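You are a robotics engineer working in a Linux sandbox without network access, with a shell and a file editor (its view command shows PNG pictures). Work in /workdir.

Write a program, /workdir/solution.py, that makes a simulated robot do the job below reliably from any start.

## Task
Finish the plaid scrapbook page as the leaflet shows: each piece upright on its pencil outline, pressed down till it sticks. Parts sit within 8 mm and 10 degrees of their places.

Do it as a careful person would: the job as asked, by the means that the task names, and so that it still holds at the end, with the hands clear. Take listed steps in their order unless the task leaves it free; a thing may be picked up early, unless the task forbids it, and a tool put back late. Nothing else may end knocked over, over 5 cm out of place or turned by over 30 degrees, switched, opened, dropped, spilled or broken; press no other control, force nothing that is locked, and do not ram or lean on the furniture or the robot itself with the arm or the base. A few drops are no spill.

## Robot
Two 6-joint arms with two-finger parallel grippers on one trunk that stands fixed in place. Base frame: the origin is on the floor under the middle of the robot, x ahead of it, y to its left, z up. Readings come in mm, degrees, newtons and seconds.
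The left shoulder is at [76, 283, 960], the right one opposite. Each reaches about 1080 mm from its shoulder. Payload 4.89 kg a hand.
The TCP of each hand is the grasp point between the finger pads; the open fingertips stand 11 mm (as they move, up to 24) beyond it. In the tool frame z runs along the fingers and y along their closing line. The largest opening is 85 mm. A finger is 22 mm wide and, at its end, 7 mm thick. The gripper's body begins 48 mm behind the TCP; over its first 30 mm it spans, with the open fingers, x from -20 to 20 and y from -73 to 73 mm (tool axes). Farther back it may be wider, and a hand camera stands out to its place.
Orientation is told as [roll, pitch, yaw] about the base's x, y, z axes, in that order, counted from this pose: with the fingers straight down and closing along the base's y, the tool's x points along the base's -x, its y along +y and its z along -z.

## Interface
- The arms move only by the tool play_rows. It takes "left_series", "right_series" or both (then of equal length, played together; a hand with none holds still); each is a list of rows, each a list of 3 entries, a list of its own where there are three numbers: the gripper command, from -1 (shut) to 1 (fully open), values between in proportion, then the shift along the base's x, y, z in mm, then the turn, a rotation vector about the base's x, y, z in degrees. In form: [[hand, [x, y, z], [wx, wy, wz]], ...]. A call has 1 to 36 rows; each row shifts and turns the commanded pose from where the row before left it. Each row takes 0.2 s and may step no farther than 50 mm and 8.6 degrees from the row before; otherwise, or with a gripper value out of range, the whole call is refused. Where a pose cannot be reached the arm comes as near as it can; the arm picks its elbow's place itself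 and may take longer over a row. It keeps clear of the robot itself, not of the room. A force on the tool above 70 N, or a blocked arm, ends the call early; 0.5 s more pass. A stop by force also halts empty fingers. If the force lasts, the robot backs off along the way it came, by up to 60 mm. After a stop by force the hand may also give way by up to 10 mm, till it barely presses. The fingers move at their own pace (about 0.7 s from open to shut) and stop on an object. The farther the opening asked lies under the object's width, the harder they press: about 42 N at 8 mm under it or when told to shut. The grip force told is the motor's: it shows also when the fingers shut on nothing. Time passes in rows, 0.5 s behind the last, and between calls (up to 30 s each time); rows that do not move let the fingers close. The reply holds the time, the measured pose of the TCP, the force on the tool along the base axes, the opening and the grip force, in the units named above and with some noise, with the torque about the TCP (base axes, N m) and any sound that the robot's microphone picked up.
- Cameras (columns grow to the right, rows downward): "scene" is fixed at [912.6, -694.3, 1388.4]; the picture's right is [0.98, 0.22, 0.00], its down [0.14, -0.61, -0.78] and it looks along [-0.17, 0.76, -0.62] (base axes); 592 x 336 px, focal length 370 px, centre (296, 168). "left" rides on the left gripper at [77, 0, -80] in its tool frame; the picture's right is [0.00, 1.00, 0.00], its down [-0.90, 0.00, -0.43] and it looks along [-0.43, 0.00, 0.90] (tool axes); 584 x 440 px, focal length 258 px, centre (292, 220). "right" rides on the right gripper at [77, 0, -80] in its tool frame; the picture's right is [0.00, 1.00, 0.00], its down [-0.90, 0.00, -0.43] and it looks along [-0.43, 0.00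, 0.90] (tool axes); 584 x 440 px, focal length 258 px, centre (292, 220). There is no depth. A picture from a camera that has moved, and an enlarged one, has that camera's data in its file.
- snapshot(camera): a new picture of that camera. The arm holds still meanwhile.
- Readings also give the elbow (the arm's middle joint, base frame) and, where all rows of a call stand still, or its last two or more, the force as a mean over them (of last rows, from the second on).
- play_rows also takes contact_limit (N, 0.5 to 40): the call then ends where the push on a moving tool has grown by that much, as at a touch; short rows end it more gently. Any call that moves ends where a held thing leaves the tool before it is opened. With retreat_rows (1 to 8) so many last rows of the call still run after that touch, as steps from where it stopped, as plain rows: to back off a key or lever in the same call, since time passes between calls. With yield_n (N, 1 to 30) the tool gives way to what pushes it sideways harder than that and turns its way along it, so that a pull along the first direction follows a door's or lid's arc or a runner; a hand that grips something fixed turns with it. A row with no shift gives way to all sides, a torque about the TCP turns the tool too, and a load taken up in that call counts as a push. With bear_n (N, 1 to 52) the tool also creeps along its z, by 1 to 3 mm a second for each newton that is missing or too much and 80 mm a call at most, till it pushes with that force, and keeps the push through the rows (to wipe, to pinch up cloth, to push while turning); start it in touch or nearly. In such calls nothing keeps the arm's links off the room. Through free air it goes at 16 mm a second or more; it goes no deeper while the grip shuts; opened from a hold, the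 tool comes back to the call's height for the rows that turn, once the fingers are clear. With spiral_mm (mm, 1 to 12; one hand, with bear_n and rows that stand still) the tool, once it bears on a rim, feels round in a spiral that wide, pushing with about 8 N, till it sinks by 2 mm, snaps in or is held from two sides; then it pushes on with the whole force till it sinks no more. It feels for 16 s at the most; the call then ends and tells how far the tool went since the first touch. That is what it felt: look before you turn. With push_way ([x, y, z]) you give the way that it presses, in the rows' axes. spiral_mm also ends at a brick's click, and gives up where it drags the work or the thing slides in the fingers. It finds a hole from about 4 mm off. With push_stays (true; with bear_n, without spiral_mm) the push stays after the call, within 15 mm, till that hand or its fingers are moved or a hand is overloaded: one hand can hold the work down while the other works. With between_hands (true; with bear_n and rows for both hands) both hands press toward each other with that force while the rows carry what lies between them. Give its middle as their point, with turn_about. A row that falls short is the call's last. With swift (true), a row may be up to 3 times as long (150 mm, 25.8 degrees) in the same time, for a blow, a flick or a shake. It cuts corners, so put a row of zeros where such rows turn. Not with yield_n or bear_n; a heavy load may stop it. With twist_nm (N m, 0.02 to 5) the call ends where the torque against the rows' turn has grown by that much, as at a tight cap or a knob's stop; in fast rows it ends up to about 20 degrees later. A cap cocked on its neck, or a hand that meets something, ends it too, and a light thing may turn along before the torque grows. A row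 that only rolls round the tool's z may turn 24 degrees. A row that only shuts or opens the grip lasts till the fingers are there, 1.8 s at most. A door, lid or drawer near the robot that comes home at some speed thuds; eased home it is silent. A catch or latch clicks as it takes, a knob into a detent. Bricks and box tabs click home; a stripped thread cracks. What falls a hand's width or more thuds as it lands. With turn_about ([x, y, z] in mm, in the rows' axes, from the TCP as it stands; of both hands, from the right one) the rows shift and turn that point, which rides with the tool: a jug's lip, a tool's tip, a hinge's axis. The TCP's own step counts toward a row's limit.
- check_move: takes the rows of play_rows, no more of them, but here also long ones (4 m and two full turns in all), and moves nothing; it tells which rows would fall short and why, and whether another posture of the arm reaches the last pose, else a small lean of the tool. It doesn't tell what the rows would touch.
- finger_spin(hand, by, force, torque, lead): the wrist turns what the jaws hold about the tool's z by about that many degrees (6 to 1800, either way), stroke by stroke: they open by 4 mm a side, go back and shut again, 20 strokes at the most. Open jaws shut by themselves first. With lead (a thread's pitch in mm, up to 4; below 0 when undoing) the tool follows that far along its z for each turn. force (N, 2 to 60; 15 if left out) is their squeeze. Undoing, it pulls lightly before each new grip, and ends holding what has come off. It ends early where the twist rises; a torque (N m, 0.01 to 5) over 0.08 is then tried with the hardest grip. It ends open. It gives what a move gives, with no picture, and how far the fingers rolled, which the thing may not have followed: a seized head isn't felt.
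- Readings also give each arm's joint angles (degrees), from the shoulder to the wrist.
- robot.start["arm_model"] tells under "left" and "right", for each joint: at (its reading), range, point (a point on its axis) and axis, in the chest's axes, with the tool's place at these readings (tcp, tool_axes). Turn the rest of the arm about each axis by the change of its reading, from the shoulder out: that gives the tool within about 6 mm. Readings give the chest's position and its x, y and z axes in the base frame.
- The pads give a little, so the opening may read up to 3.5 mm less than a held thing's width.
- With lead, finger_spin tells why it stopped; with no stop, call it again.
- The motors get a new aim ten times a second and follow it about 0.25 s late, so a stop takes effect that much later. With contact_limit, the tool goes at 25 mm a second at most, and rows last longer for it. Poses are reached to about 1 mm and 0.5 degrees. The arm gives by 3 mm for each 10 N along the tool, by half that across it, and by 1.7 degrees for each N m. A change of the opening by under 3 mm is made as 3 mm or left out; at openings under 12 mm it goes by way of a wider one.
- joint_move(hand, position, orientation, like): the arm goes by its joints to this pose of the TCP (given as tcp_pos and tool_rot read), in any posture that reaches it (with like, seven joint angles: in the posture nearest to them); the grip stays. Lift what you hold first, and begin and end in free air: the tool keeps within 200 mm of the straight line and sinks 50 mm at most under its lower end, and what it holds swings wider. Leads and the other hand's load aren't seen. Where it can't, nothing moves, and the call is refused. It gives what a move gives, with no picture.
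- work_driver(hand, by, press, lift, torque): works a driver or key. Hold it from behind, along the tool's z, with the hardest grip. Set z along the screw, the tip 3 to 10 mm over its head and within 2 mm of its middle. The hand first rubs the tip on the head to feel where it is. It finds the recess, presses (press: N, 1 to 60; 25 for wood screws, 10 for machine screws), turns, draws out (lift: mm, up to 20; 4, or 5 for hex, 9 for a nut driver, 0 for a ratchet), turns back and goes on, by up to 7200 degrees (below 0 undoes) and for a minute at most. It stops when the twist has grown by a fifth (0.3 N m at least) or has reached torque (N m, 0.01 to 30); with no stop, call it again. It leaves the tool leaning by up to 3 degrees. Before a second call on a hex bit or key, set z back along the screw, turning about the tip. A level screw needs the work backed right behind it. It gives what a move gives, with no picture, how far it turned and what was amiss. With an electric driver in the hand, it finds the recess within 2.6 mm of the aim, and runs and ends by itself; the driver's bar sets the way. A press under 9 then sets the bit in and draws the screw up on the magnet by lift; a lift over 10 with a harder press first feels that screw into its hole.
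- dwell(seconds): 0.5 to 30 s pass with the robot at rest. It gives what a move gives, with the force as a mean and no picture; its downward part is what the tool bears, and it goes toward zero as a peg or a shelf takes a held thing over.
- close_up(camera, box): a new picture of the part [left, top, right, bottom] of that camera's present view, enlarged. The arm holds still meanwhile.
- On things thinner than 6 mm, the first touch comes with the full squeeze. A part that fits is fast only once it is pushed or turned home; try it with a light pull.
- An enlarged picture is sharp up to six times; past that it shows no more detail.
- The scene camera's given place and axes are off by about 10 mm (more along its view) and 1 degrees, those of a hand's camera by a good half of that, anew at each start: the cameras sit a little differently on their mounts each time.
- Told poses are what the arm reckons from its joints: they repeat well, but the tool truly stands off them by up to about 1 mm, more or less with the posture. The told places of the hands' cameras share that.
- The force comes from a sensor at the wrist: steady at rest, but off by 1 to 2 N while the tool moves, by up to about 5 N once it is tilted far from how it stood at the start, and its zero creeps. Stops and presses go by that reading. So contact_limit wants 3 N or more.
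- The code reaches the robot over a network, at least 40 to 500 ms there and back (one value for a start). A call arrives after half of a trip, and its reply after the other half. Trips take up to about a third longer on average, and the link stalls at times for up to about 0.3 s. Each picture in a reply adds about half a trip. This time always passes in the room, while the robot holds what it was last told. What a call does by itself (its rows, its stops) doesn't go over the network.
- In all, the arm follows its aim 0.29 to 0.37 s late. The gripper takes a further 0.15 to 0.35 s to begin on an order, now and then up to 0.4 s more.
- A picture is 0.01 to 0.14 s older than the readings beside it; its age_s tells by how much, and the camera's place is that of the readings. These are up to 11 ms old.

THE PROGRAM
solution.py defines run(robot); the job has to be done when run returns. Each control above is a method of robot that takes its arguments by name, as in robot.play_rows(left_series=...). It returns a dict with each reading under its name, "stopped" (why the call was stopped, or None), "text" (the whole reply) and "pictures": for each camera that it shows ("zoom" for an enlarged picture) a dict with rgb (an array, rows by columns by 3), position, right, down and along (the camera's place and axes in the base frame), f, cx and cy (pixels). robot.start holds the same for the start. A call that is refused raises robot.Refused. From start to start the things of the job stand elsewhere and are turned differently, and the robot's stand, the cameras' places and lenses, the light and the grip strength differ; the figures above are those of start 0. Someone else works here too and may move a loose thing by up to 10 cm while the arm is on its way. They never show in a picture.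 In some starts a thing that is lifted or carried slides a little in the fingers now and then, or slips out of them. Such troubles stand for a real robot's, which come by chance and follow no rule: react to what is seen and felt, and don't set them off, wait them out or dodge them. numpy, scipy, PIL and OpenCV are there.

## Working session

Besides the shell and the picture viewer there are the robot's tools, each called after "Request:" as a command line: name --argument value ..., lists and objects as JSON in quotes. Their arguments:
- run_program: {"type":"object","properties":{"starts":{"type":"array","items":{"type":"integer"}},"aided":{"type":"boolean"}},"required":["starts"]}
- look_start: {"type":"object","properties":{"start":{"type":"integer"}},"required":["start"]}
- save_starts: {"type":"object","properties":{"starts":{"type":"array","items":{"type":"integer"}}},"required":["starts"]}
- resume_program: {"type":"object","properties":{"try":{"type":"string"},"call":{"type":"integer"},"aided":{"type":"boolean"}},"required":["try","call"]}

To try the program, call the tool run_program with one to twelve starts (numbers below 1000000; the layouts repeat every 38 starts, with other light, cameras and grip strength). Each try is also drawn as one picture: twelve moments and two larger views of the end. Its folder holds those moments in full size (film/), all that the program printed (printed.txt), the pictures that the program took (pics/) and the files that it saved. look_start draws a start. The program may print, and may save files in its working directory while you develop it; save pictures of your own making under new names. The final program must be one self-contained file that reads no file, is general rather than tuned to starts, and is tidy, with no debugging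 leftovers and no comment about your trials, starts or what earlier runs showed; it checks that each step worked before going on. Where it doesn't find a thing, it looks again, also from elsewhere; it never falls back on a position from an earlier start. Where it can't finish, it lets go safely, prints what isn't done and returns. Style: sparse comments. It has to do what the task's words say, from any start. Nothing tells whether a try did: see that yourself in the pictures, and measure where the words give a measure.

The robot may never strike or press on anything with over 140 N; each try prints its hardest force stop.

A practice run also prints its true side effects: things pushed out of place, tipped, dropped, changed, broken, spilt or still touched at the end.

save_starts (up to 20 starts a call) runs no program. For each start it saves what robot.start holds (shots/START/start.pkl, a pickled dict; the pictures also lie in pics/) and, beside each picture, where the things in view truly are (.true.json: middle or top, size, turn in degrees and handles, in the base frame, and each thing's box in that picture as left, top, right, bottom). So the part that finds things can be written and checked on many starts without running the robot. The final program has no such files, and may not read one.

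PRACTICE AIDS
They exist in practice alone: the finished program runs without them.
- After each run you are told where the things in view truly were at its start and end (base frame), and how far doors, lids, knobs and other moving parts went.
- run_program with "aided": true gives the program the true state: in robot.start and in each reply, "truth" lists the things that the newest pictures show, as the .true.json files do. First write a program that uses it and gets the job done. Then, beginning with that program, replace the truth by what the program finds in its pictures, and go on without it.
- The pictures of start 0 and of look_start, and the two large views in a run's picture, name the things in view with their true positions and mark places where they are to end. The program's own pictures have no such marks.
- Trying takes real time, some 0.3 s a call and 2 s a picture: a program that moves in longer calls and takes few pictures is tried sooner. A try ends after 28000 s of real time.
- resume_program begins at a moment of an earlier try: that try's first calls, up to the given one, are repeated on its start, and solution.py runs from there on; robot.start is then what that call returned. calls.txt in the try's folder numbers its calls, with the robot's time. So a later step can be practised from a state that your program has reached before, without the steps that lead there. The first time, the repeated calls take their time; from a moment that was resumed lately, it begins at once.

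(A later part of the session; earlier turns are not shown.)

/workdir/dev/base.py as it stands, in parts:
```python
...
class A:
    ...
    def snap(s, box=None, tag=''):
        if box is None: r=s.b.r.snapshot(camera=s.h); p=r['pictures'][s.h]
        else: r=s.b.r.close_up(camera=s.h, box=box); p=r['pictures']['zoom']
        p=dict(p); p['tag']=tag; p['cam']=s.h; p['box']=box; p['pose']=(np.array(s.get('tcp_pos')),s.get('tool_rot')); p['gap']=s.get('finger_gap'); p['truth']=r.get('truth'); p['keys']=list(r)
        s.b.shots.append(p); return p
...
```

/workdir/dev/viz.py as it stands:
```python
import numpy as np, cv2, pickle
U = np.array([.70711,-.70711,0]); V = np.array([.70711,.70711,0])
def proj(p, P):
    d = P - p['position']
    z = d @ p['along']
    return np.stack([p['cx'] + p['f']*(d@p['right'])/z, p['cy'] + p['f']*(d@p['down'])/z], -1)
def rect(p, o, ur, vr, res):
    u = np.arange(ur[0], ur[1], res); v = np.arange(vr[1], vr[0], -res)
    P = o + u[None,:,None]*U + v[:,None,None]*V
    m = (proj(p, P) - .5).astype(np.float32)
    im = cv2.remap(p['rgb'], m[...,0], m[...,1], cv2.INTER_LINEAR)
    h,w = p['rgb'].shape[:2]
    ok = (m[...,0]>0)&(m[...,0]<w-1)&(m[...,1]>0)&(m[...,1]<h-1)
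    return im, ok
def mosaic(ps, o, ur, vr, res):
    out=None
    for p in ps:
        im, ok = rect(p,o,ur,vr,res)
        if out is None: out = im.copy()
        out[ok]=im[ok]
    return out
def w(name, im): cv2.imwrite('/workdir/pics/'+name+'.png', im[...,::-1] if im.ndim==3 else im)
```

Request:
run_program --starts '[38,39,40,43,45,49,54,100]' --aided true

```text
start 38: the program ran to its end; ended at 97 s after 71 calls; force stops 0; side effects: none; picture: runs/015_start38/film.png
truly, at the start (base frame, mm): chipboard bauble middle [601.0, 325.0, 755.0], turned -45.0 degrees; striped ornament middle [527.0, 251.0, 755.0], turned -45.0 degrees; chipboard bell middle [453.0, 177.0, 755.0], turned -45.0 degrees; chipboard bow middle [647.0, 272.0, 755.0], turned -45.0 degrees; chipboard bow middle [576.0, 201.0, 755.0], turned -45.0 degrees; chipboard bow middle [505.0, 131.0, 755.0], turned -45.0 degrees; matted snapshot middle [509.0, 375.0, 755.0], turned -45.0 degrees; matted snapshot middle [407.0, 272.0, 755.0], turned -45.0 degrees; title banner middle [1008.0, -74.0, 755.0], turned -45.0 degrees; letter j tile middle [969.0, -163.0, 755.0], turned -45.0 degrees; letter u tile middle [877.0, -71.0, 755.0], turned -45.0 degrees; letter l tile middle [1015.0, -209.0, 755.0], turned -45.0 degrees; letter y tile middle [923.0, -117.0, 755.0], turned -45.0 degrees; date tag middle [824.0, -166.0, 755.0], turned -45.0 degrees; snowflake disc middle [891.0, -233.0, 755.0], turned -45.0 degrees; snowflake disc middle [939.0, -281.0, 755.0], turned -45.0 degrees
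truly, at the end (base frame, mm): chipboard bauble middle [601.0, 325.0, 755.0], turned -45.0 degrees; striped ornament middle [527.0, 251.0, 755.0], turned -45.0 degrees; chipboard bell middle [453.0, 177.0, 755.0], turned -45.0 degrees; chipboard bow middle [647.0, 272.0, 755.0], turned -45.0 degrees; chipboard bow middle [576.0, 201.0, 755.0], turned -45.0 degrees; chipboard bow middle [505.0, 131.0, 755.0], turned -45.0 degrees; matted snapshot middle [509.0, 375.0, 755.0], turned -45.0 degrees; matted snapshot middle [407.0, 272.0, 755.0], turned -45.0 degrees; title banner middle [1008.0, -74.0, 755.0], turned -45.0 degrees; letter j tile middle [969.0, -163.0, 755.0], turned -45.0 degrees; letter u tile middle [877.0, -71.0, 755.0], turned -45.0 degrees; letter l tile middle [1015.0, -209.0, 755.0], turned -45.0 degrees; letter y tile middle [923.0, -117.0, 755.0], turned -45.0 degrees; date tag middle [824.0, -166.0, 755.0], turned -45.0 degrees; snowflake disc middle [891.0, -233.0, 755.0], turned -45.0 degrees; snowflake disc middle [939.0, -281.0, 755.0], turned -45.0 degrees
right t 32.6 to [718.1  60.4 766.7] 45 0 -> [717.7, 58.8, 772.1] [0.1, -0.1, 44.9] F [-0.5, 0.1, 0.5] gap 0.0 25.8 stopped in row 7 (right hand): the force on the tool changed by as muc []
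left t 79.8 to [718.1  60.4 766.7] 45 0 -> [717.9, 59.0, 771.7] [-0.1, -0.1, 44.9] F [-0.2, 0.5, 1.4] gap 0.0 25.8 stopped in row 8 (left hand): the force on the tool changed by as much []

start 39: the program ran to its end; ended at 100 s after 71 calls; force stops 0; side effects: none; picture: runs/015_start39/film.png
truly, at the start (base frame, mm): chipboard bauble middle [566.0, 290.0, 755.0], turned -45.0 degrees; striped ornament middle [492.0, 216.0, 755.0], turned -45.0 degrees; chipboard bell middle [417.0, 141.0, 755.0], turned -45.0 degrees; chipboard bow middle [611.0, 237.0, 755.0], turned -45.0 degrees; chipboard bow middle [541.0, 166.0, 755.0], turned -45.0 degrees; chipboard bow middle [470.0, 95.0, 755.0], turned -45.0 degrees; matted snapshot middle [474.0, 339.0, 755.0], turned -45.0 degrees; matted snapshot middle [371.0, 237.0, 755.0], turned -45.0 degrees; title banner middle [972.0, -110.0, 755.0], turned -45.0 degrees; letter j tile middle [933.0, -198.0, 755.0], turned -45.0 degrees; letter u tile middle [841.0, -106.0, 755.0], turned -45.0 degrees; letter l tile middle [979.0, -244.0, 755.0], turned -45.0 degrees; letter y tile middle [887.0, -152.0, 755.0], turned -45.0 degrees; date tag middle [788.0, -202.0, 755.0], turned -45.0 degrees; snowflake disc middle [856.0, -269.0, 755.0], turned -45.0 degrees; snowflake disc middle [904.0, -317.0, 755.0], turned -45.0 degrees
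truly, at the end (base frame, mm): chipboard bauble middle [566.0, 290.0, 755.0], turned -45.0 degrees; striped ornament middle [492.0, 216.0, 755.0], turned -45.0 degrees; chipboard bell middle [417.0, 141.0, 755.0], turned -45.0 degrees; chipboard bow middle [611.0, 237.0, 755.0], turned -45.0 degrees; chipboard bow middle [541.0, 166.0, 755.0], turned -45.0 degrees; chipboard bow middle [470.0, 95.0, 755.0], turned -45.0 degrees; matted snapshot middle [474.0, 339.0, 755.0], turned -45.0 degrees; matted snapshot middle [371.0, 237.0, 755.0], turned -45.0 degrees; title banner middle [972.0, -110.0, 755.0], turned -45.0 degrees; letter j tile middle [933.0, -198.0, 755.0], turned -45.0 degrees; letter u tile middle [841.0, -106.0, 755.0], turned -45.0 degrees; letter l tile middle [979.0, -244.0, 755.0], turned -45.0 degrees; letter y tile middle [887.0, -152.0, 755.0], turned -45.0 degrees; date tag middle [788.0, -202.0, 755.0], turned -45.0 degrees; snowflake disc middle [856.0, -269.0, 755.0], turned -45.0 degrees; snowflake disc middle [904.0, -317.0, 755.0], turned -45.0 degrees
right t 34.8 to [682.1  24.4 766.7] 45 0 -> [681.5, 22.9, 772.0] [0.1, 0.0, 45.2] F [0.7, 0.2, 0.9] gap 0.0 13.3 stopped in row 7 (right hand): the force on the tool changed by as muc []
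left t 83.1 to [682.1  24.4 766.7] 45 0 -> [681.3, 23.5, 771.4] [0.2, 0.0, 45.3] F [-0.7, 0.3, 1.0] gap 0.0 13.5 stopped in row 8 (left hand): the force on the tool changed by as much []

start 40: the program ran to its end; ended at 97 s after 71 calls; force stops 0; side effects: none; picture: runs/015_start40/film.png
truly, at the start (base frame, mm): chipboard bauble middle [566.0, 360.0, 755.0], turned -45.0 degrees; striped ornament middle [492.0, 286.0, 755.0], turned -45.0 degrees; chipboard bell middle [417.0, 212.0, 755.0], turned -45.0 degrees; chipboard bow middle [611.0, 307.0, 755.0], turned -45.0 degrees; chipboard bow middle [541.0, 237.0, 755.0], turned -45.0 degrees; chipboard bow middle [470.0, 166.0, 755.0], turned -45.0 degrees; matted snapshot middle [474.0, 410.0, 755.0], turned -45.0 degrees; matted snapshot middle [371.0, 308.0, 755.0], turned -45.0 degrees; title banner middle [972.0, -39.0, 755.0], turned -45.0 degrees; letter j tile middle [933.0, -127.0, 755.0], turned -45.0 degrees; letter u tile middle [841.0, -35.0, 755.0], turned -45.0 degrees; letter l tile middle [979.0, -173.0, 755.0], turned -45.0 degrees; letter y tile middle [887.0, -81.0, 755.0], turned -45.0 degrees; date tag middle [788.0, -131.0, 755.0], turned -45.0 degrees; snowflake disc middle [856.0, -198.0, 755.0], turned -45.0 degrees; snowflake disc middle [904.0, -246.0, 755.0], turned -45.0 degrees
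truly, at the end (base frame, mm): chipboard bauble middle [566.0, 360.0, 755.0], turned -45.0 degrees; striped ornament middle [492.0, 286.0, 755.0], turned -45.0 degrees; chipboard bell middle [417.0, 212.0, 755.0], turned -45.0 degrees; chipboard bow middle [611.0, 307.0, 755.0], turned -45.0 degrees; chipboard bow middle [541.0, 237.0, 755.0], turned -45.0 degrees; chipboard bow middle [470.0, 166.0, 755.0], turned -45.0 degrees; matted snapshot middle [474.0, 410.0, 755.0], turned -45.0 degrees; matted snapshot middle [371.0, 308.0, 755.0], turned -45.0 degrees; title banner middle [972.0, -39.0, 755.0], turned -45.0 degrees; letter j tile middle [933.0, -127.0, 755.0], turned -45.0 degrees; letter u tile middle [841.0, -35.0, 755.0], turned -45.0 degrees; letter l tile middle [979.0, -173.0, 755.0], turned -45.0 degrees; letter y tile middle [887.0, -81.0, 755.0], turned -45.0 degrees; date tag middle [788.0, -131.0, 755.0], turned -45.0 degrees; snowflake disc middle [856.0, -198.0, 755.0], turned -45.0 degrees; snowflake disc middle [904.0, -246.0, 755.0], turned -45.0 degrees
right t 32.6 to [682.1  95.4 766.7] 45 0 -> [681.7, 94.3, 772.1] [-0.1, 0.2, 45.3] F [0.5, -0.5, 1.3] gap 0.0 32.1 stopped in row 7 (right hand): the force on the tool changed by as muc []
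left t 79.8 to [682.1  95.4 766.7] 45 0 -> [682.7, 94.9, 771.4] [0.1, 0.0, 45.0] F [-0.2, -0.4, -0.2] gap 0.0 31.9 stopped in row 8 (left hand): the force on the tool changed by as much []

start 43: the program ran to its end; ended at 134 s after 71 calls; force stops 0; side effects: none; picture: runs/015_start43/film.png
truly, at the start (base frame, mm): chipboard bauble middle [601.0, 254.0, 755.0], turned -45.0 degrees; striped ornament middle [527.0, 180.0, 755.0], turned -45.0 degrees; chipboard bell middle [453.0, 106.0, 755.0], turned -45.0 degrees; chipboard bow middle [647.0, 201.0, 755.0], turned -45.0 degrees; chipboard bow middle [576.0, 131.0, 755.0], turned -45.0 degrees; chipboard bow middle [505.0, 60.0, 755.0], turned -45.0 degrees; matted snapshot middle [509.0, 304.0, 755.0], turned -45.0 degrees; matted snapshot middle [407.0, 202.0, 755.0], turned -45.0 degrees; title banner middle [1008.0, -145.0, 755.0], turned -45.0 degrees; letter j tile middle [969.0, -233.0, 755.0], turned -45.0 degrees; letter u tile middle [877.0, -141.0, 755.0], turned -45.0 degrees; letter l tile middle [1015.0, -279.0, 755.0], turned -45.0 degrees; letter y tile middle [923.0, -187.0, 755.0], turned -45.0 degrees; date tag middle [824.0, -237.0, 755.0], turned -45.0 degrees; snowflake disc middle [891.0, -304.0, 755.0], turned -45.0 degrees; snowflake disc middle [939.0, -352.0, 755.0], turned -45.0 degrees
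truly, at the end (base frame, mm): chipboard bauble middle [601.0, 254.0, 755.0], turned -45.0 degrees; striped ornament middle [527.0, 180.0, 755.0], turned -45.0 degrees; chipboard bell middle [453.0, 106.0, 755.0], turned -45.0 degrees; chipboard bow middle [647.0, 201.0, 755.0], turned -45.0 degrees; chipboard bow middle [576.0, 131.0, 755.0], turned -45.0 degrees; chipboard bow middle [505.0, 60.0, 755.0], turned -45.0 degrees; matted snapshot middle [509.0, 304.0, 755.0], turned -45.0 degrees; matted snapshot middle [407.0, 202.0, 755.0], turned -45.0 degrees; title banner middle [1008.0, -145.0, 755.0], turned -45.0 degrees; letter j tile middle [969.0, -233.0, 755.0], turned -45.0 degrees; letter u tile middle [877.0, -141.0, 755.0], turned -45.0 degrees; letter l tile middle [1015.0, -279.0, 755.0], turned -45.0 degrees; letter y tile middle [923.0, -187.0, 755.0], turned -45.0 degrees; date tag middle [824.0, -237.0, 755.0], turned -45.0 degrees; snowflake disc middle [891.0, -304.0, 755.0], turned -45.0 degrees; snowflake disc middle [939.0, -352.0, 755.0], turned -45.0 degrees
right t 43.0 to [718.1 -10.6 766.7] 45 0 -> [718.9, -11.5, 771.8] [0.1, 0.1, 45.1] F [0.4, -0.6, 1.0] gap 0.0 33.9 stopped in row 8 (right hand): the force on the tool changed by as muc []
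left t 107.3 to [718.1 -10.6 766.7] 45 0 -> [717.4, -12.7, 772.0] [0.3, 0.0, 44.9] F [-0.2, -0.4, 1.6] gap 0.0 33.9 stopped in row 7 (left hand): the force on the tool changed by as much []

start 45: the program ran to its end; ended at 136 s after 71 calls; force stops 0; side effects: none; picture: runs/015_start45/film.png
truly, at the start (base frame, mm): chipboard bauble middle [601.0, 113.0, 755.0], turned -45.0 degrees; striped ornament middle [527.0, 39.0, 755.0], turned -45.0 degrees; chipboard bell middle [453.0, -35.0, 755.0], turned -45.0 degrees; chipboard bow middle [647.0, 60.0, 755.0], turned -45.0 degrees; chipboard bow middle [576.0, -11.0, 755.0], turned -45.0 degrees; chipboard bow middle [505.0, -81.0, 755.0], turned -45.0 degrees; matted snapshot middle [509.0, 163.0, 755.0], turned -45.0 degrees; matted snapshot middle [407.0, 60.0, 755.0], turned -45.0 degrees; title banner middle [1008.0, -286.0, 755.0], turned -45.0 degrees; letter j tile middle [969.0, -375.0, 755.0], turned -45.0 degrees; letter u tile middle [877.0, -283.0, 755.0], turned -45.0 degrees; letter l tile middle [1015.0, -421.0, 755.0], turned -45.0 degrees; letter y tile middle [923.0, -329.0, 755.0], turned -45.0 degrees; date tag middle [824.0, -378.0, 755.0], turned -45.0 degrees; snowflake disc middle [891.0, -445.0, 755.0], turned -45.0 degrees; snowflake disc middle [939.0, -494.0, 755.0], turned -45.0 degrees
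truly, at the end (base frame, mm): chipboard bauble middle [601.0, 113.0, 755.0], turned -45.0 degrees; striped ornament middle [527.0, 39.0, 755.0], turned -45.0 degrees; chipboard bell middle [453.0, -35.0, 755.0], turned -45.0 degrees; chipboard bow middle [647.0, 60.0, 755.0], turned -45.0 degrees; chipboard bow middle [576.0, -11.0, 755.0], turned -45.0 degrees; chipboard bow middle [505.0, -81.0, 755.0], turned -45.0 degrees; matted snapshot middle [509.0, 163.0, 755.0], turned -45.0 degrees; matted snapshot middle [407.0, 60.0, 755.0], turned -45.0 degrees; title banner middle [1008.0, -286.0, 755.0], turned -45.0 degrees; letter j tile middle [969.0, -375.0, 755.0], turned -45.0 degrees; letter u tile middle [877.0, -283.0, 755.0], turned -45.0 degrees; letter l tile middle [1015.0, -421.0, 755.0], turned -45.0 degrees; letter y tile middle [923.0, -329.0, 755.0], turned -45.0 degrees; date tag middle [824.0, -378.0, 755.0], turned -45.0 degrees; snowflake disc middle [891.0, -445.0, 755.0], turned -45.0 degrees; snowflake disc middle [939.0, -494.0, 755.0], turned -45.0 degrees
right t 44.7 to [ 718.1 -151.6  766.7] 45 0 -> [718.6, -152.1, 771.5] [0.0, 0.1, 44.9] F [0.0, -0.2, 0.5] gap 0.0 23.1 stopped in row 8 (right hand): the force on the tool changed by as muc []
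left t 109.8 to [ 718.1 -151.6  766.7] 45 0 -> [718.1, -152.9, 771.8] [0.2, -0.1, 45.3] F [0.4, 0.1, 1.8] gap 0.0 23.0 stopped in row 8 (left hand): the force on the tool changed by as much []

start 49: the program ran to its end; ended at 106 s after 71 calls; force stops 0; side effects: none; picture: runs/015_start49/film.png
truly, at the start (base frame, mm): chipboard bauble middle [566.0, 219.0, 755.0], turned -45.0 degrees; striped ornament middle [492.0, 145.0, 755.0], turned -45.0 degrees; chipboard bell middle [417.0, 71.0, 755.0], turned -45.0 degrees; chipboard bow middle [611.0, 166.0, 755.0], turned -45.0 degrees; chipboard bow middle [541.0, 95.0, 755.0], turned -45.0 degrees; chipboard bow middle [470.0, 25.0, 755.0], turned -45.0 degrees; matted snapshot middle [474.0, 269.0, 755.0], turned -45.0 degrees; matted snapshot middle [371.0, 166.0, 755.0], turned -45.0 degrees; title banner middle [972.0, -180.0, 755.0], turned -45.0 degrees; letter j tile middle [933.0, -269.0, 755.0], turned -45.0 degrees; letter u tile middle [841.0, -177.0, 755.0], turned -45.0 degrees; letter l tile middle [979.0, -315.0, 755.0], turned -45.0 degrees; letter y tile middle [887.0, -223.0, 755.0], turned -45.0 degrees; date tag middle [788.0, -272.0, 755.0], turned -45.0 degrees; snowflake disc middle [856.0, -339.0, 755.0], turned -45.0 degrees; snowflake disc middle [904.0, -388.0, 755.0], turned -45.0 degrees
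truly, at the end (base frame, mm): chipboard bauble middle [566.0, 219.0, 755.0], turned -45.0 degrees; striped ornament middle [492.0, 145.0, 755.0], turned -45.0 degrees; chipboard bell middle [417.0, 71.0, 755.0], turned -45.0 degrees; chipboard bow middle [611.0, 166.0, 755.0], turned -45.0 degrees; chipboard bow middle [541.0, 95.0, 755.0], turned -45.0 degrees; chipboard bow middle [470.0, 25.0, 755.0], turned -45.0 degrees; matted snapshot middle [474.0, 269.0, 755.0], turned -45.0 degrees; matted snapshot middle [371.0, 166.0, 755.0], turned -45.0 degrees; title banner middle [972.0, -180.0, 755.0], turned -45.0 degrees; letter j tile middle [933.0, -269.0, 755.0], turned -45.0 degrees; letter u tile middle [841.0, -177.0, 755.0], turned -45.0 degrees; letter l tile middle [979.0, -315.0, 755.0], turned -45.0 degrees; letter y tile middle [887.0, -223.0, 755.0], turned -45.0 degrees; date tag middle [788.0, -272.0, 755.0], turned -45.0 degrees; snowflake disc middle [856.0, -339.0, 755.0], turned -45.0 degrees; snowflake disc middle [904.0, -388.0, 755.0], turned -45.0 degrees
right t 36.1 to [682.1 -45.6 766.7] 45 0 -> [681.5, -46.0, 771.8] [0.1, 0.0, 45.1] F [-0.4, -0.1, 1.0] gap 0.0 28.8 stopped in row 8 (right hand): the force on the tool changed by as muc []
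left t 87.0 to [682.1 -45.6 766.7] 45 0 -> [681.0, -47.2, 772.0] [0.1, 0.0, 45.2] F [0.2, 0.2, 1.3] gap 0.0 28.3 stopped in row 7 (left hand): the force on the tool changed by as much []

start 54: the program ran to its end; ended at 105 s after 71 calls; force stops 0; side effects: none; picture: runs/015_start54/film.png
truly, at the start (base frame, mm): chipboard bauble middle [601.0, 184.0, 755.0], turned -45.0 degrees; striped ornament middle [527.0, 109.0, 755.0], turned -45.0 degrees; chipboard bell middle [453.0, 35.0, 755.0], turned -45.0 degrees; chipboard bow middle [647.0, 131.0, 755.0], turned -45.0 degrees; chipboard bow middle [576.0, 60.0, 755.0], turned -45.0 degrees; chipboard bow middle [505.0, -11.0, 755.0], turned -45.0 degrees; matted snapshot middle [509.0, 233.0, 755.0], turned -45.0 degrees; matted snapshot middle [407.0, 131.0, 755.0], turned -45.0 degrees; title banner middle [1008.0, -216.0, 755.0], turned -45.0 degrees; letter j tile middle [969.0, -304.0, 755.0], turned -45.0 degrees; letter u tile middle [877.0, -212.0, 755.0], turned -45.0 degrees; letter l tile middle [1015.0, -350.0, 755.0], turned -45.0 degrees; letter y tile middle [923.0, -258.0, 755.0], turned -45.0 degrees; date tag middle [824.0, -308.0, 755.0], turned -45.0 degrees; snowflake disc middle [891.0, -375.0, 755.0], turned -45.0 degrees; snowflake disc middle [939.0, -423.0, 755.0], turned -45.0 degrees
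truly, at the end (base frame, mm): chipboard bauble middle [601.0, 184.0, 755.0], turned -45.0 degrees; striped ornament middle [527.0, 109.0, 755.0], turned -45.0 degrees; chipboard bell middle [453.0, 35.0, 755.0], turned -45.0 degrees; chipboard bow middle [647.0, 131.0, 755.0], turned -45.0 degrees; chipboard bow middle [576.0, 60.0, 755.0], turned -45.0 degrees; chipboard bow middle [505.0, -11.0, 755.0], turned -45.0 degrees; matted snapshot middle [509.0, 233.0, 755.0], turned -45.0 degrees; matted snapshot middle [407.0, 131.0, 755.0], turned -45.0 degrees; title banner middle [1008.0, -216.0, 755.0], turned -45.0 degrees; letter j tile middle [969.0, -304.0, 755.0], turned -45.0 degrees; letter u tile middle [877.0, -212.0, 755.0], turned -45.0 degrees; letter l tile middle [1015.0, -350.0, 755.0], turned -45.0 degrees; letter y tile middle [923.0, -258.0, 755.0], turned -45.0 degrees; date tag middle [824.0, -308.0, 755.0], turned -45.0 degrees; snowflake disc middle [891.0, -375.0, 755.0], turned -45.0 degrees; snowflake disc middle [939.0, -423.0, 755.0], turned -45.0 degrees
right t 35.7 to [718.1 -81.6 766.7] 45 0 -> [718.1, -82.3, 771.0] [0.1, 0.0, 45.1] F [0.6, 0.0, 0.7] gap 0.0 17.4 stopped in row 9 (right hand): the force on the tool changed by as muc []
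left t 86.5 to [718.1 -81.6 766.7] 45 0 -> [716.9, -82.8, 771.7] [-0.1, 0.3, 45.1] F [0.6, -0.1, 0.7] gap 0.0 17.1 stopped in row 8 (left hand): the force on the tool changed by as much []

start 100: the program ran to its end; ended at 126 s after 71 calls; force stops 0; side effects: none; picture: runs/015_start100/film.png
truly, at the start (base frame, mm): chipboard bauble middle [601.0, 113.0, 755.0], turned -45.0 degrees; striped ornament middle [527.0, 39.0, 755.0], turned -45.0 degrees; chipboard bell middle [453.0, -35.0, 755.0], turned -45.0 degrees; chipboard bow middle [647.0, 60.0, 755.0], turned -45.0 degrees; chipboard bow middle [576.0, -11.0, 755.0], turned -45.0 degrees; chipboard bow middle [505.0, -81.0, 755.0], turned -45.0 degrees; matted snapshot middle [509.0, 163.0, 755.0], turned -45.0 degrees; matted snapshot middle [407.0, 60.0, 755.0], turned -45.0 degrees; title banner middle [1008.0, -286.0, 755.0], turned -45.0 degrees; letter j tile middle [969.0, -375.0, 755.0], turned -45.0 degrees; letter u tile middle [877.0, -283.0, 755.0], turned -45.0 degrees; letter l tile middle [1015.0, -421.0, 755.0], turned -45.0 degrees; letter y tile middle [923.0, -329.0, 755.0], turned -45.0 degrees; date tag middle [824.0, -378.0, 755.0], turned -45.0 degrees; snowflake disc middle [891.0, -445.0, 755.0], turned -45.0 degrees; snowflake disc middle [939.0, -494.0, 755.0], turned -45.0 degrees
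truly, at the end (base frame, mm): chipboard bauble middle [601.0, 113.0, 755.0], turned -45.0 degrees; striped ornament middle [527.0, 39.0, 755.0], turned -45.0 degrees; chipboard bell middle [453.0, -35.0, 755.0], turned -45.0 degrees; chipboard bow middle [647.0, 60.0, 755.0], turned -45.0 degrees; chipboard bow middle [576.0, -11.0, 755.0], turned -45.0 degrees; chipboard bow middle [505.0, -81.0, 755.0], turned -45.0 degrees; matted snapshot middle [509.0, 163.0, 755.0], turned -45.0 degrees; matted snapshot middle [407.0, 60.0, 755.0], turned -45.0 degrees; title banner middle [1008.0, -286.0, 755.0], turned -45.0 degrees; letter j tile middle [969.0, -375.0, 755.0], turned -45.0 degrees; letter u tile middle [877.0, -283.0, 755.0], turned -45.0 degrees; letter l tile middle [1015.0, -421.0, 755.0], turned -45.0 degrees; letter y tile middle [923.0, -329.0, 755.0], turned -45.0 degrees; date tag middle [824.0, -378.0, 755.0], turned -45.0 degrees; snowflake disc middle [891.0, -445.0, 755.0], turned -45.0 degrees; snowflake disc middle [939.0, -494.0, 755.0], turned -45.0 degrees
right t 42.0 to [ 718.1 -151.6  766.7] 45 0 -> [718.1, -152.8, 771.8] [-0.2, -0.1, 45.0] F [-0.5, 0.0, 1.1] gap 0.0 32.0 stopped in row 8 (right hand): the force on the tool changed by as muc []
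left t 102.3 to [ 718.1 -151.6  766.7] 45 0 -> [718.3, -153.0, 771.2] [0.1, 0.0, 45.2] F [-0.5, -1.1, 1.7] gap 0.0 31.9 stopped in row 8 (left hand): the force on the tool changed by as much []
```

```bash
cd /workdir; python3 - <<'E'
import pickle,sys,glob
sys.path.insert(0,'dev')
from viz import *
rows=[]
for f in sorted(glob.glob('runs/015_*/shots.pkl')):
    S=pickle.load(open(f,'rb'))
    rows.append(np.vstack([cv2.resize(S[i]['rgb'],None,fx=.42,fy=.42,interpolation=cv2.INTER_AREA) for i in (0,1,4,9,11,20,24,26)]))
print([(i,s['tag']) for i,s in enumerate(S)]); print([t['name'] for t in S[0]['truth']])
w('a',np.hstack(rows))
E
```

```text
[(0, 'lookout'), (1, 'cal'), (2, 'cal'), (3, 'cal'), (4, 'cal'), (5, 'cal'), (6, 'cal'), (7, 'cal'), (8, 'touch'), (9, 'wide'), (10, 'look1'), (11, 'look2'), (12, 'look1'), (13, 'look2'), (14, 'look1'), (15, 'look2'), (16, 'cal'), (17, 'cal'), (18, 'cal'), (19, 'cal'), (20, 'cal'), (21, 'cal'), (22, 'cal'), (23, 'touch'), (24, 'wide'), (25, 'look1'), (26, 'look2'), (27, 'look1'), (28, 'look2'), (29, 'look1'), (30, 'look2')]
['chipboard bauble', 'striped ornament', 'chipboard bell', 'chipboard bow', 'chipboard bow', 'chipboard bow', 'matted snapshot', 'matted snapshot', 'title banner', 'letter j tile', 'letter u tile', 'letter l tile', 'letter y tile', 'date tag', 'snowflake disc', 'snowflake disc']
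```

View /workdir/pics/a.png

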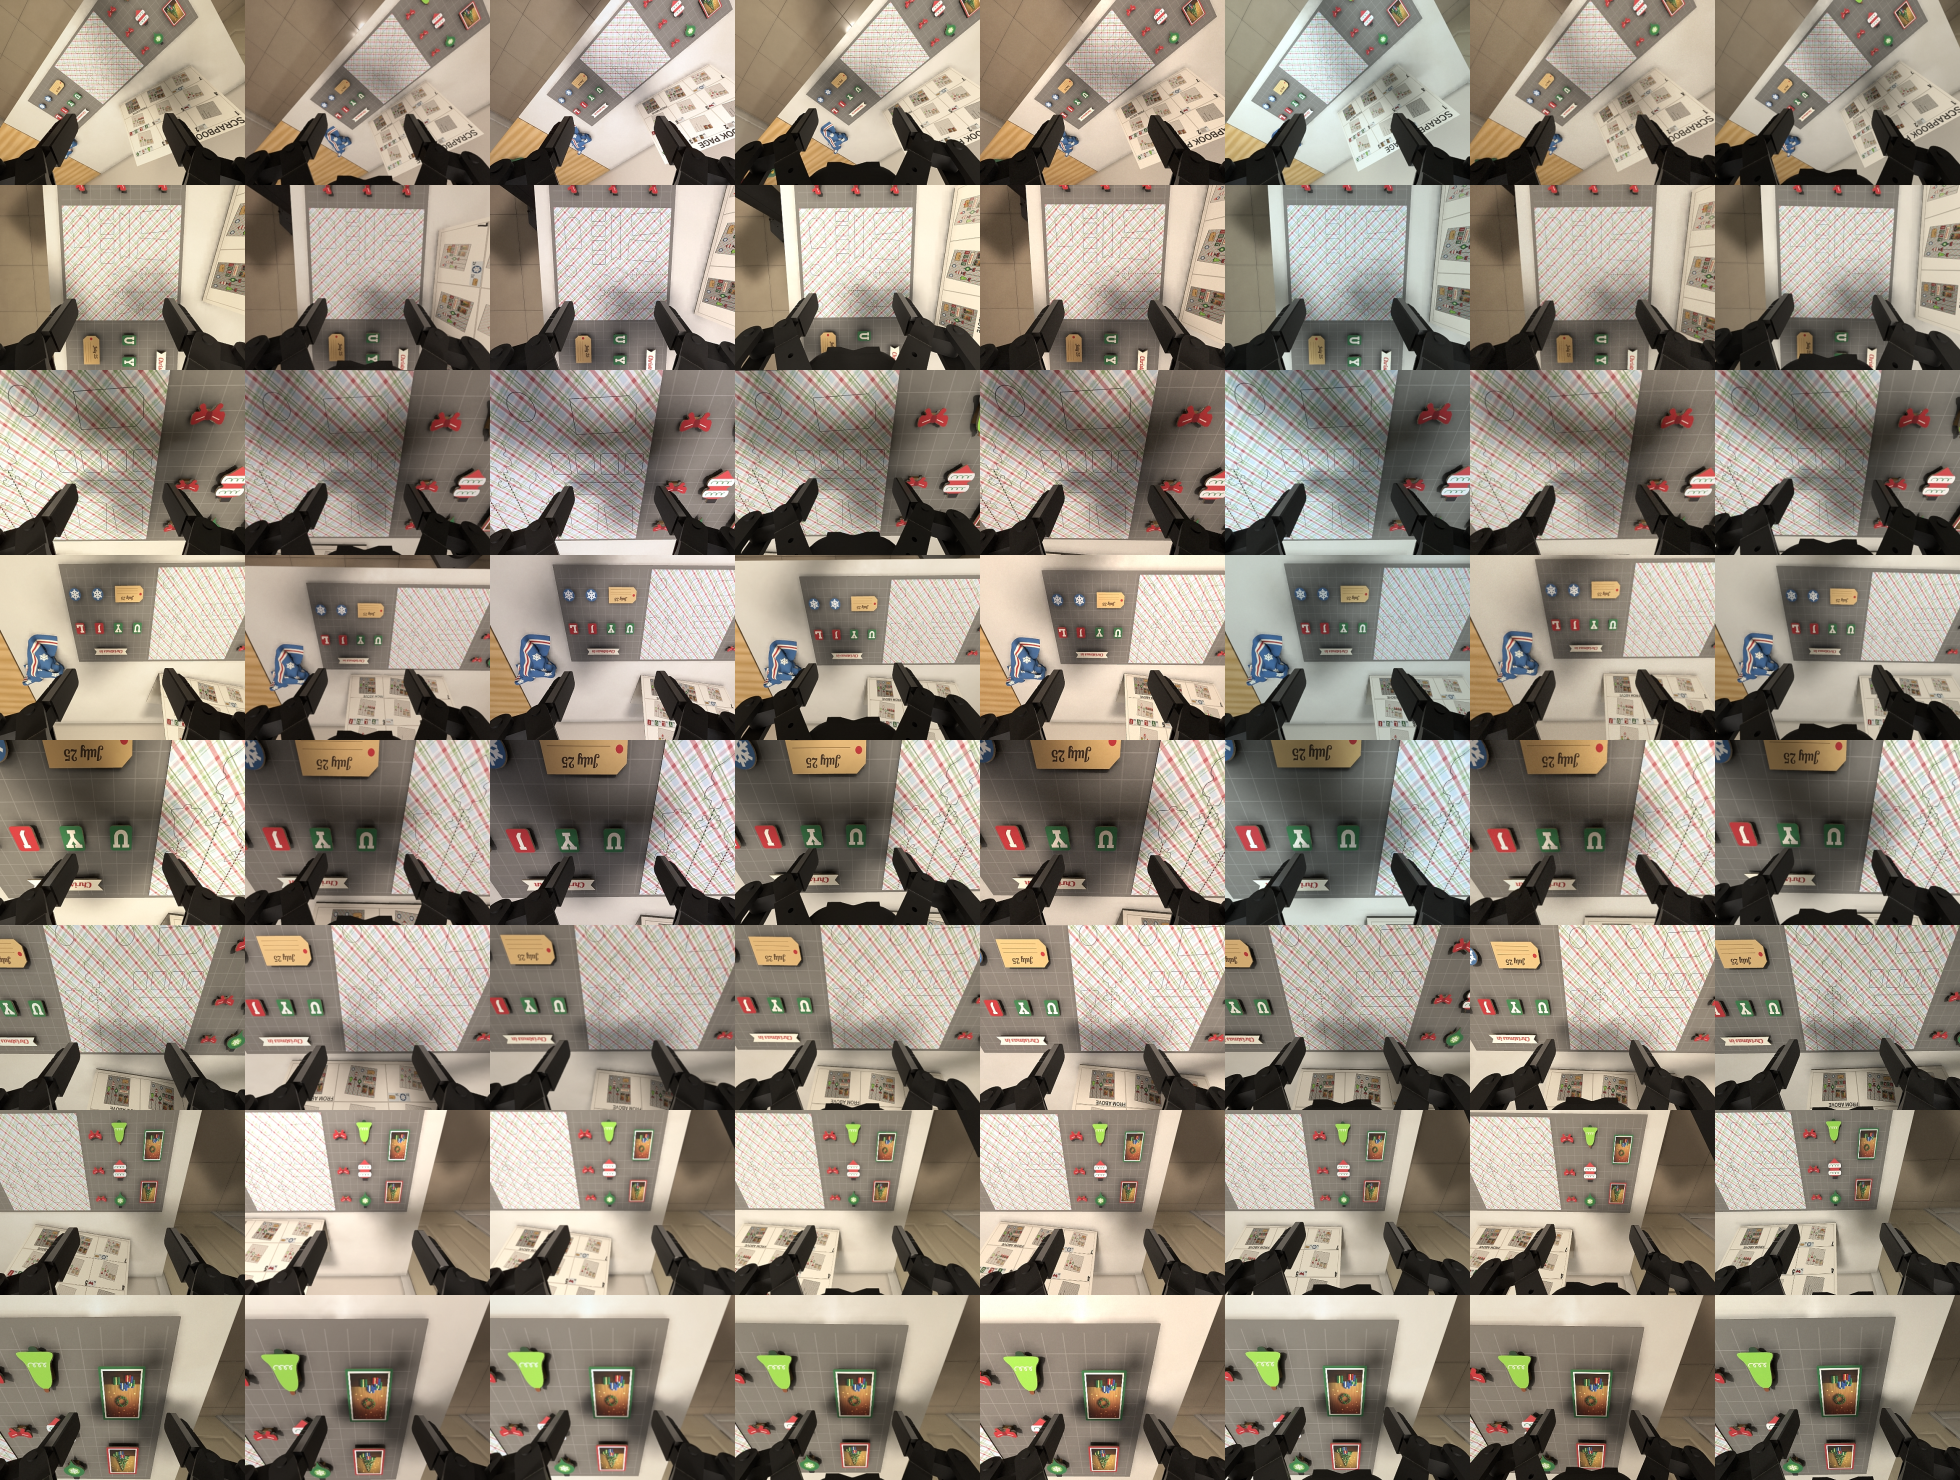

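```bash
cd /workdir; python3 - <<'E'
import pickle,sys,glob,json
sys.path.insert(0,'dev')
from viz import *
names=set()
for f in glob.glob('shots/*/pics/*.true.json'):
    for t in json.load(open(f))['things']: names.add(t['name'])
print(names)
ims=[]
for k in range(38):
    s=pickle.load(open(f'shots/{k}/start.pkl','rb')); T=json.load(open(f'shots/{k}/pics/000_scene.true.json'))['things']
    ban=[t for t in T if t['name']=='title banner'][0]
    o=np.array(ban['centre'])-300*U-110*V; o[2]=740
    p=s['pictures']['scene']; p={k:np.array(v) for k,v in p.items()}
    im,ok=rect(p,o,(-450,450),(100,500),3); im[~ok]=0
    for v in (200,300): cv2.line(im,(0,int((500-v)/3)),(300,int((500-v)/3)),(255,0,255),1)
    cv2.putText(im,f"{k} {ban['centre'][:2]}",(2,12),0,.45,(0,0,255),1)
    ims.append(im)
ims+=[ims[0]*0]*4
w('a',np.vstack([np.hstack(ims[i:i+6]) for i in range(0,42,6)]))
E
```

```text
{'chipboard bauble', 'letter l tile', 'letter y tile', 'chipboard bow', 'letter j tile', 'date tag', 'letter u tile', 'matted snapshot', 'striped ornament', 'title banner', 'snowflake disc', 'chipboard bell', 'leaflet'}
```

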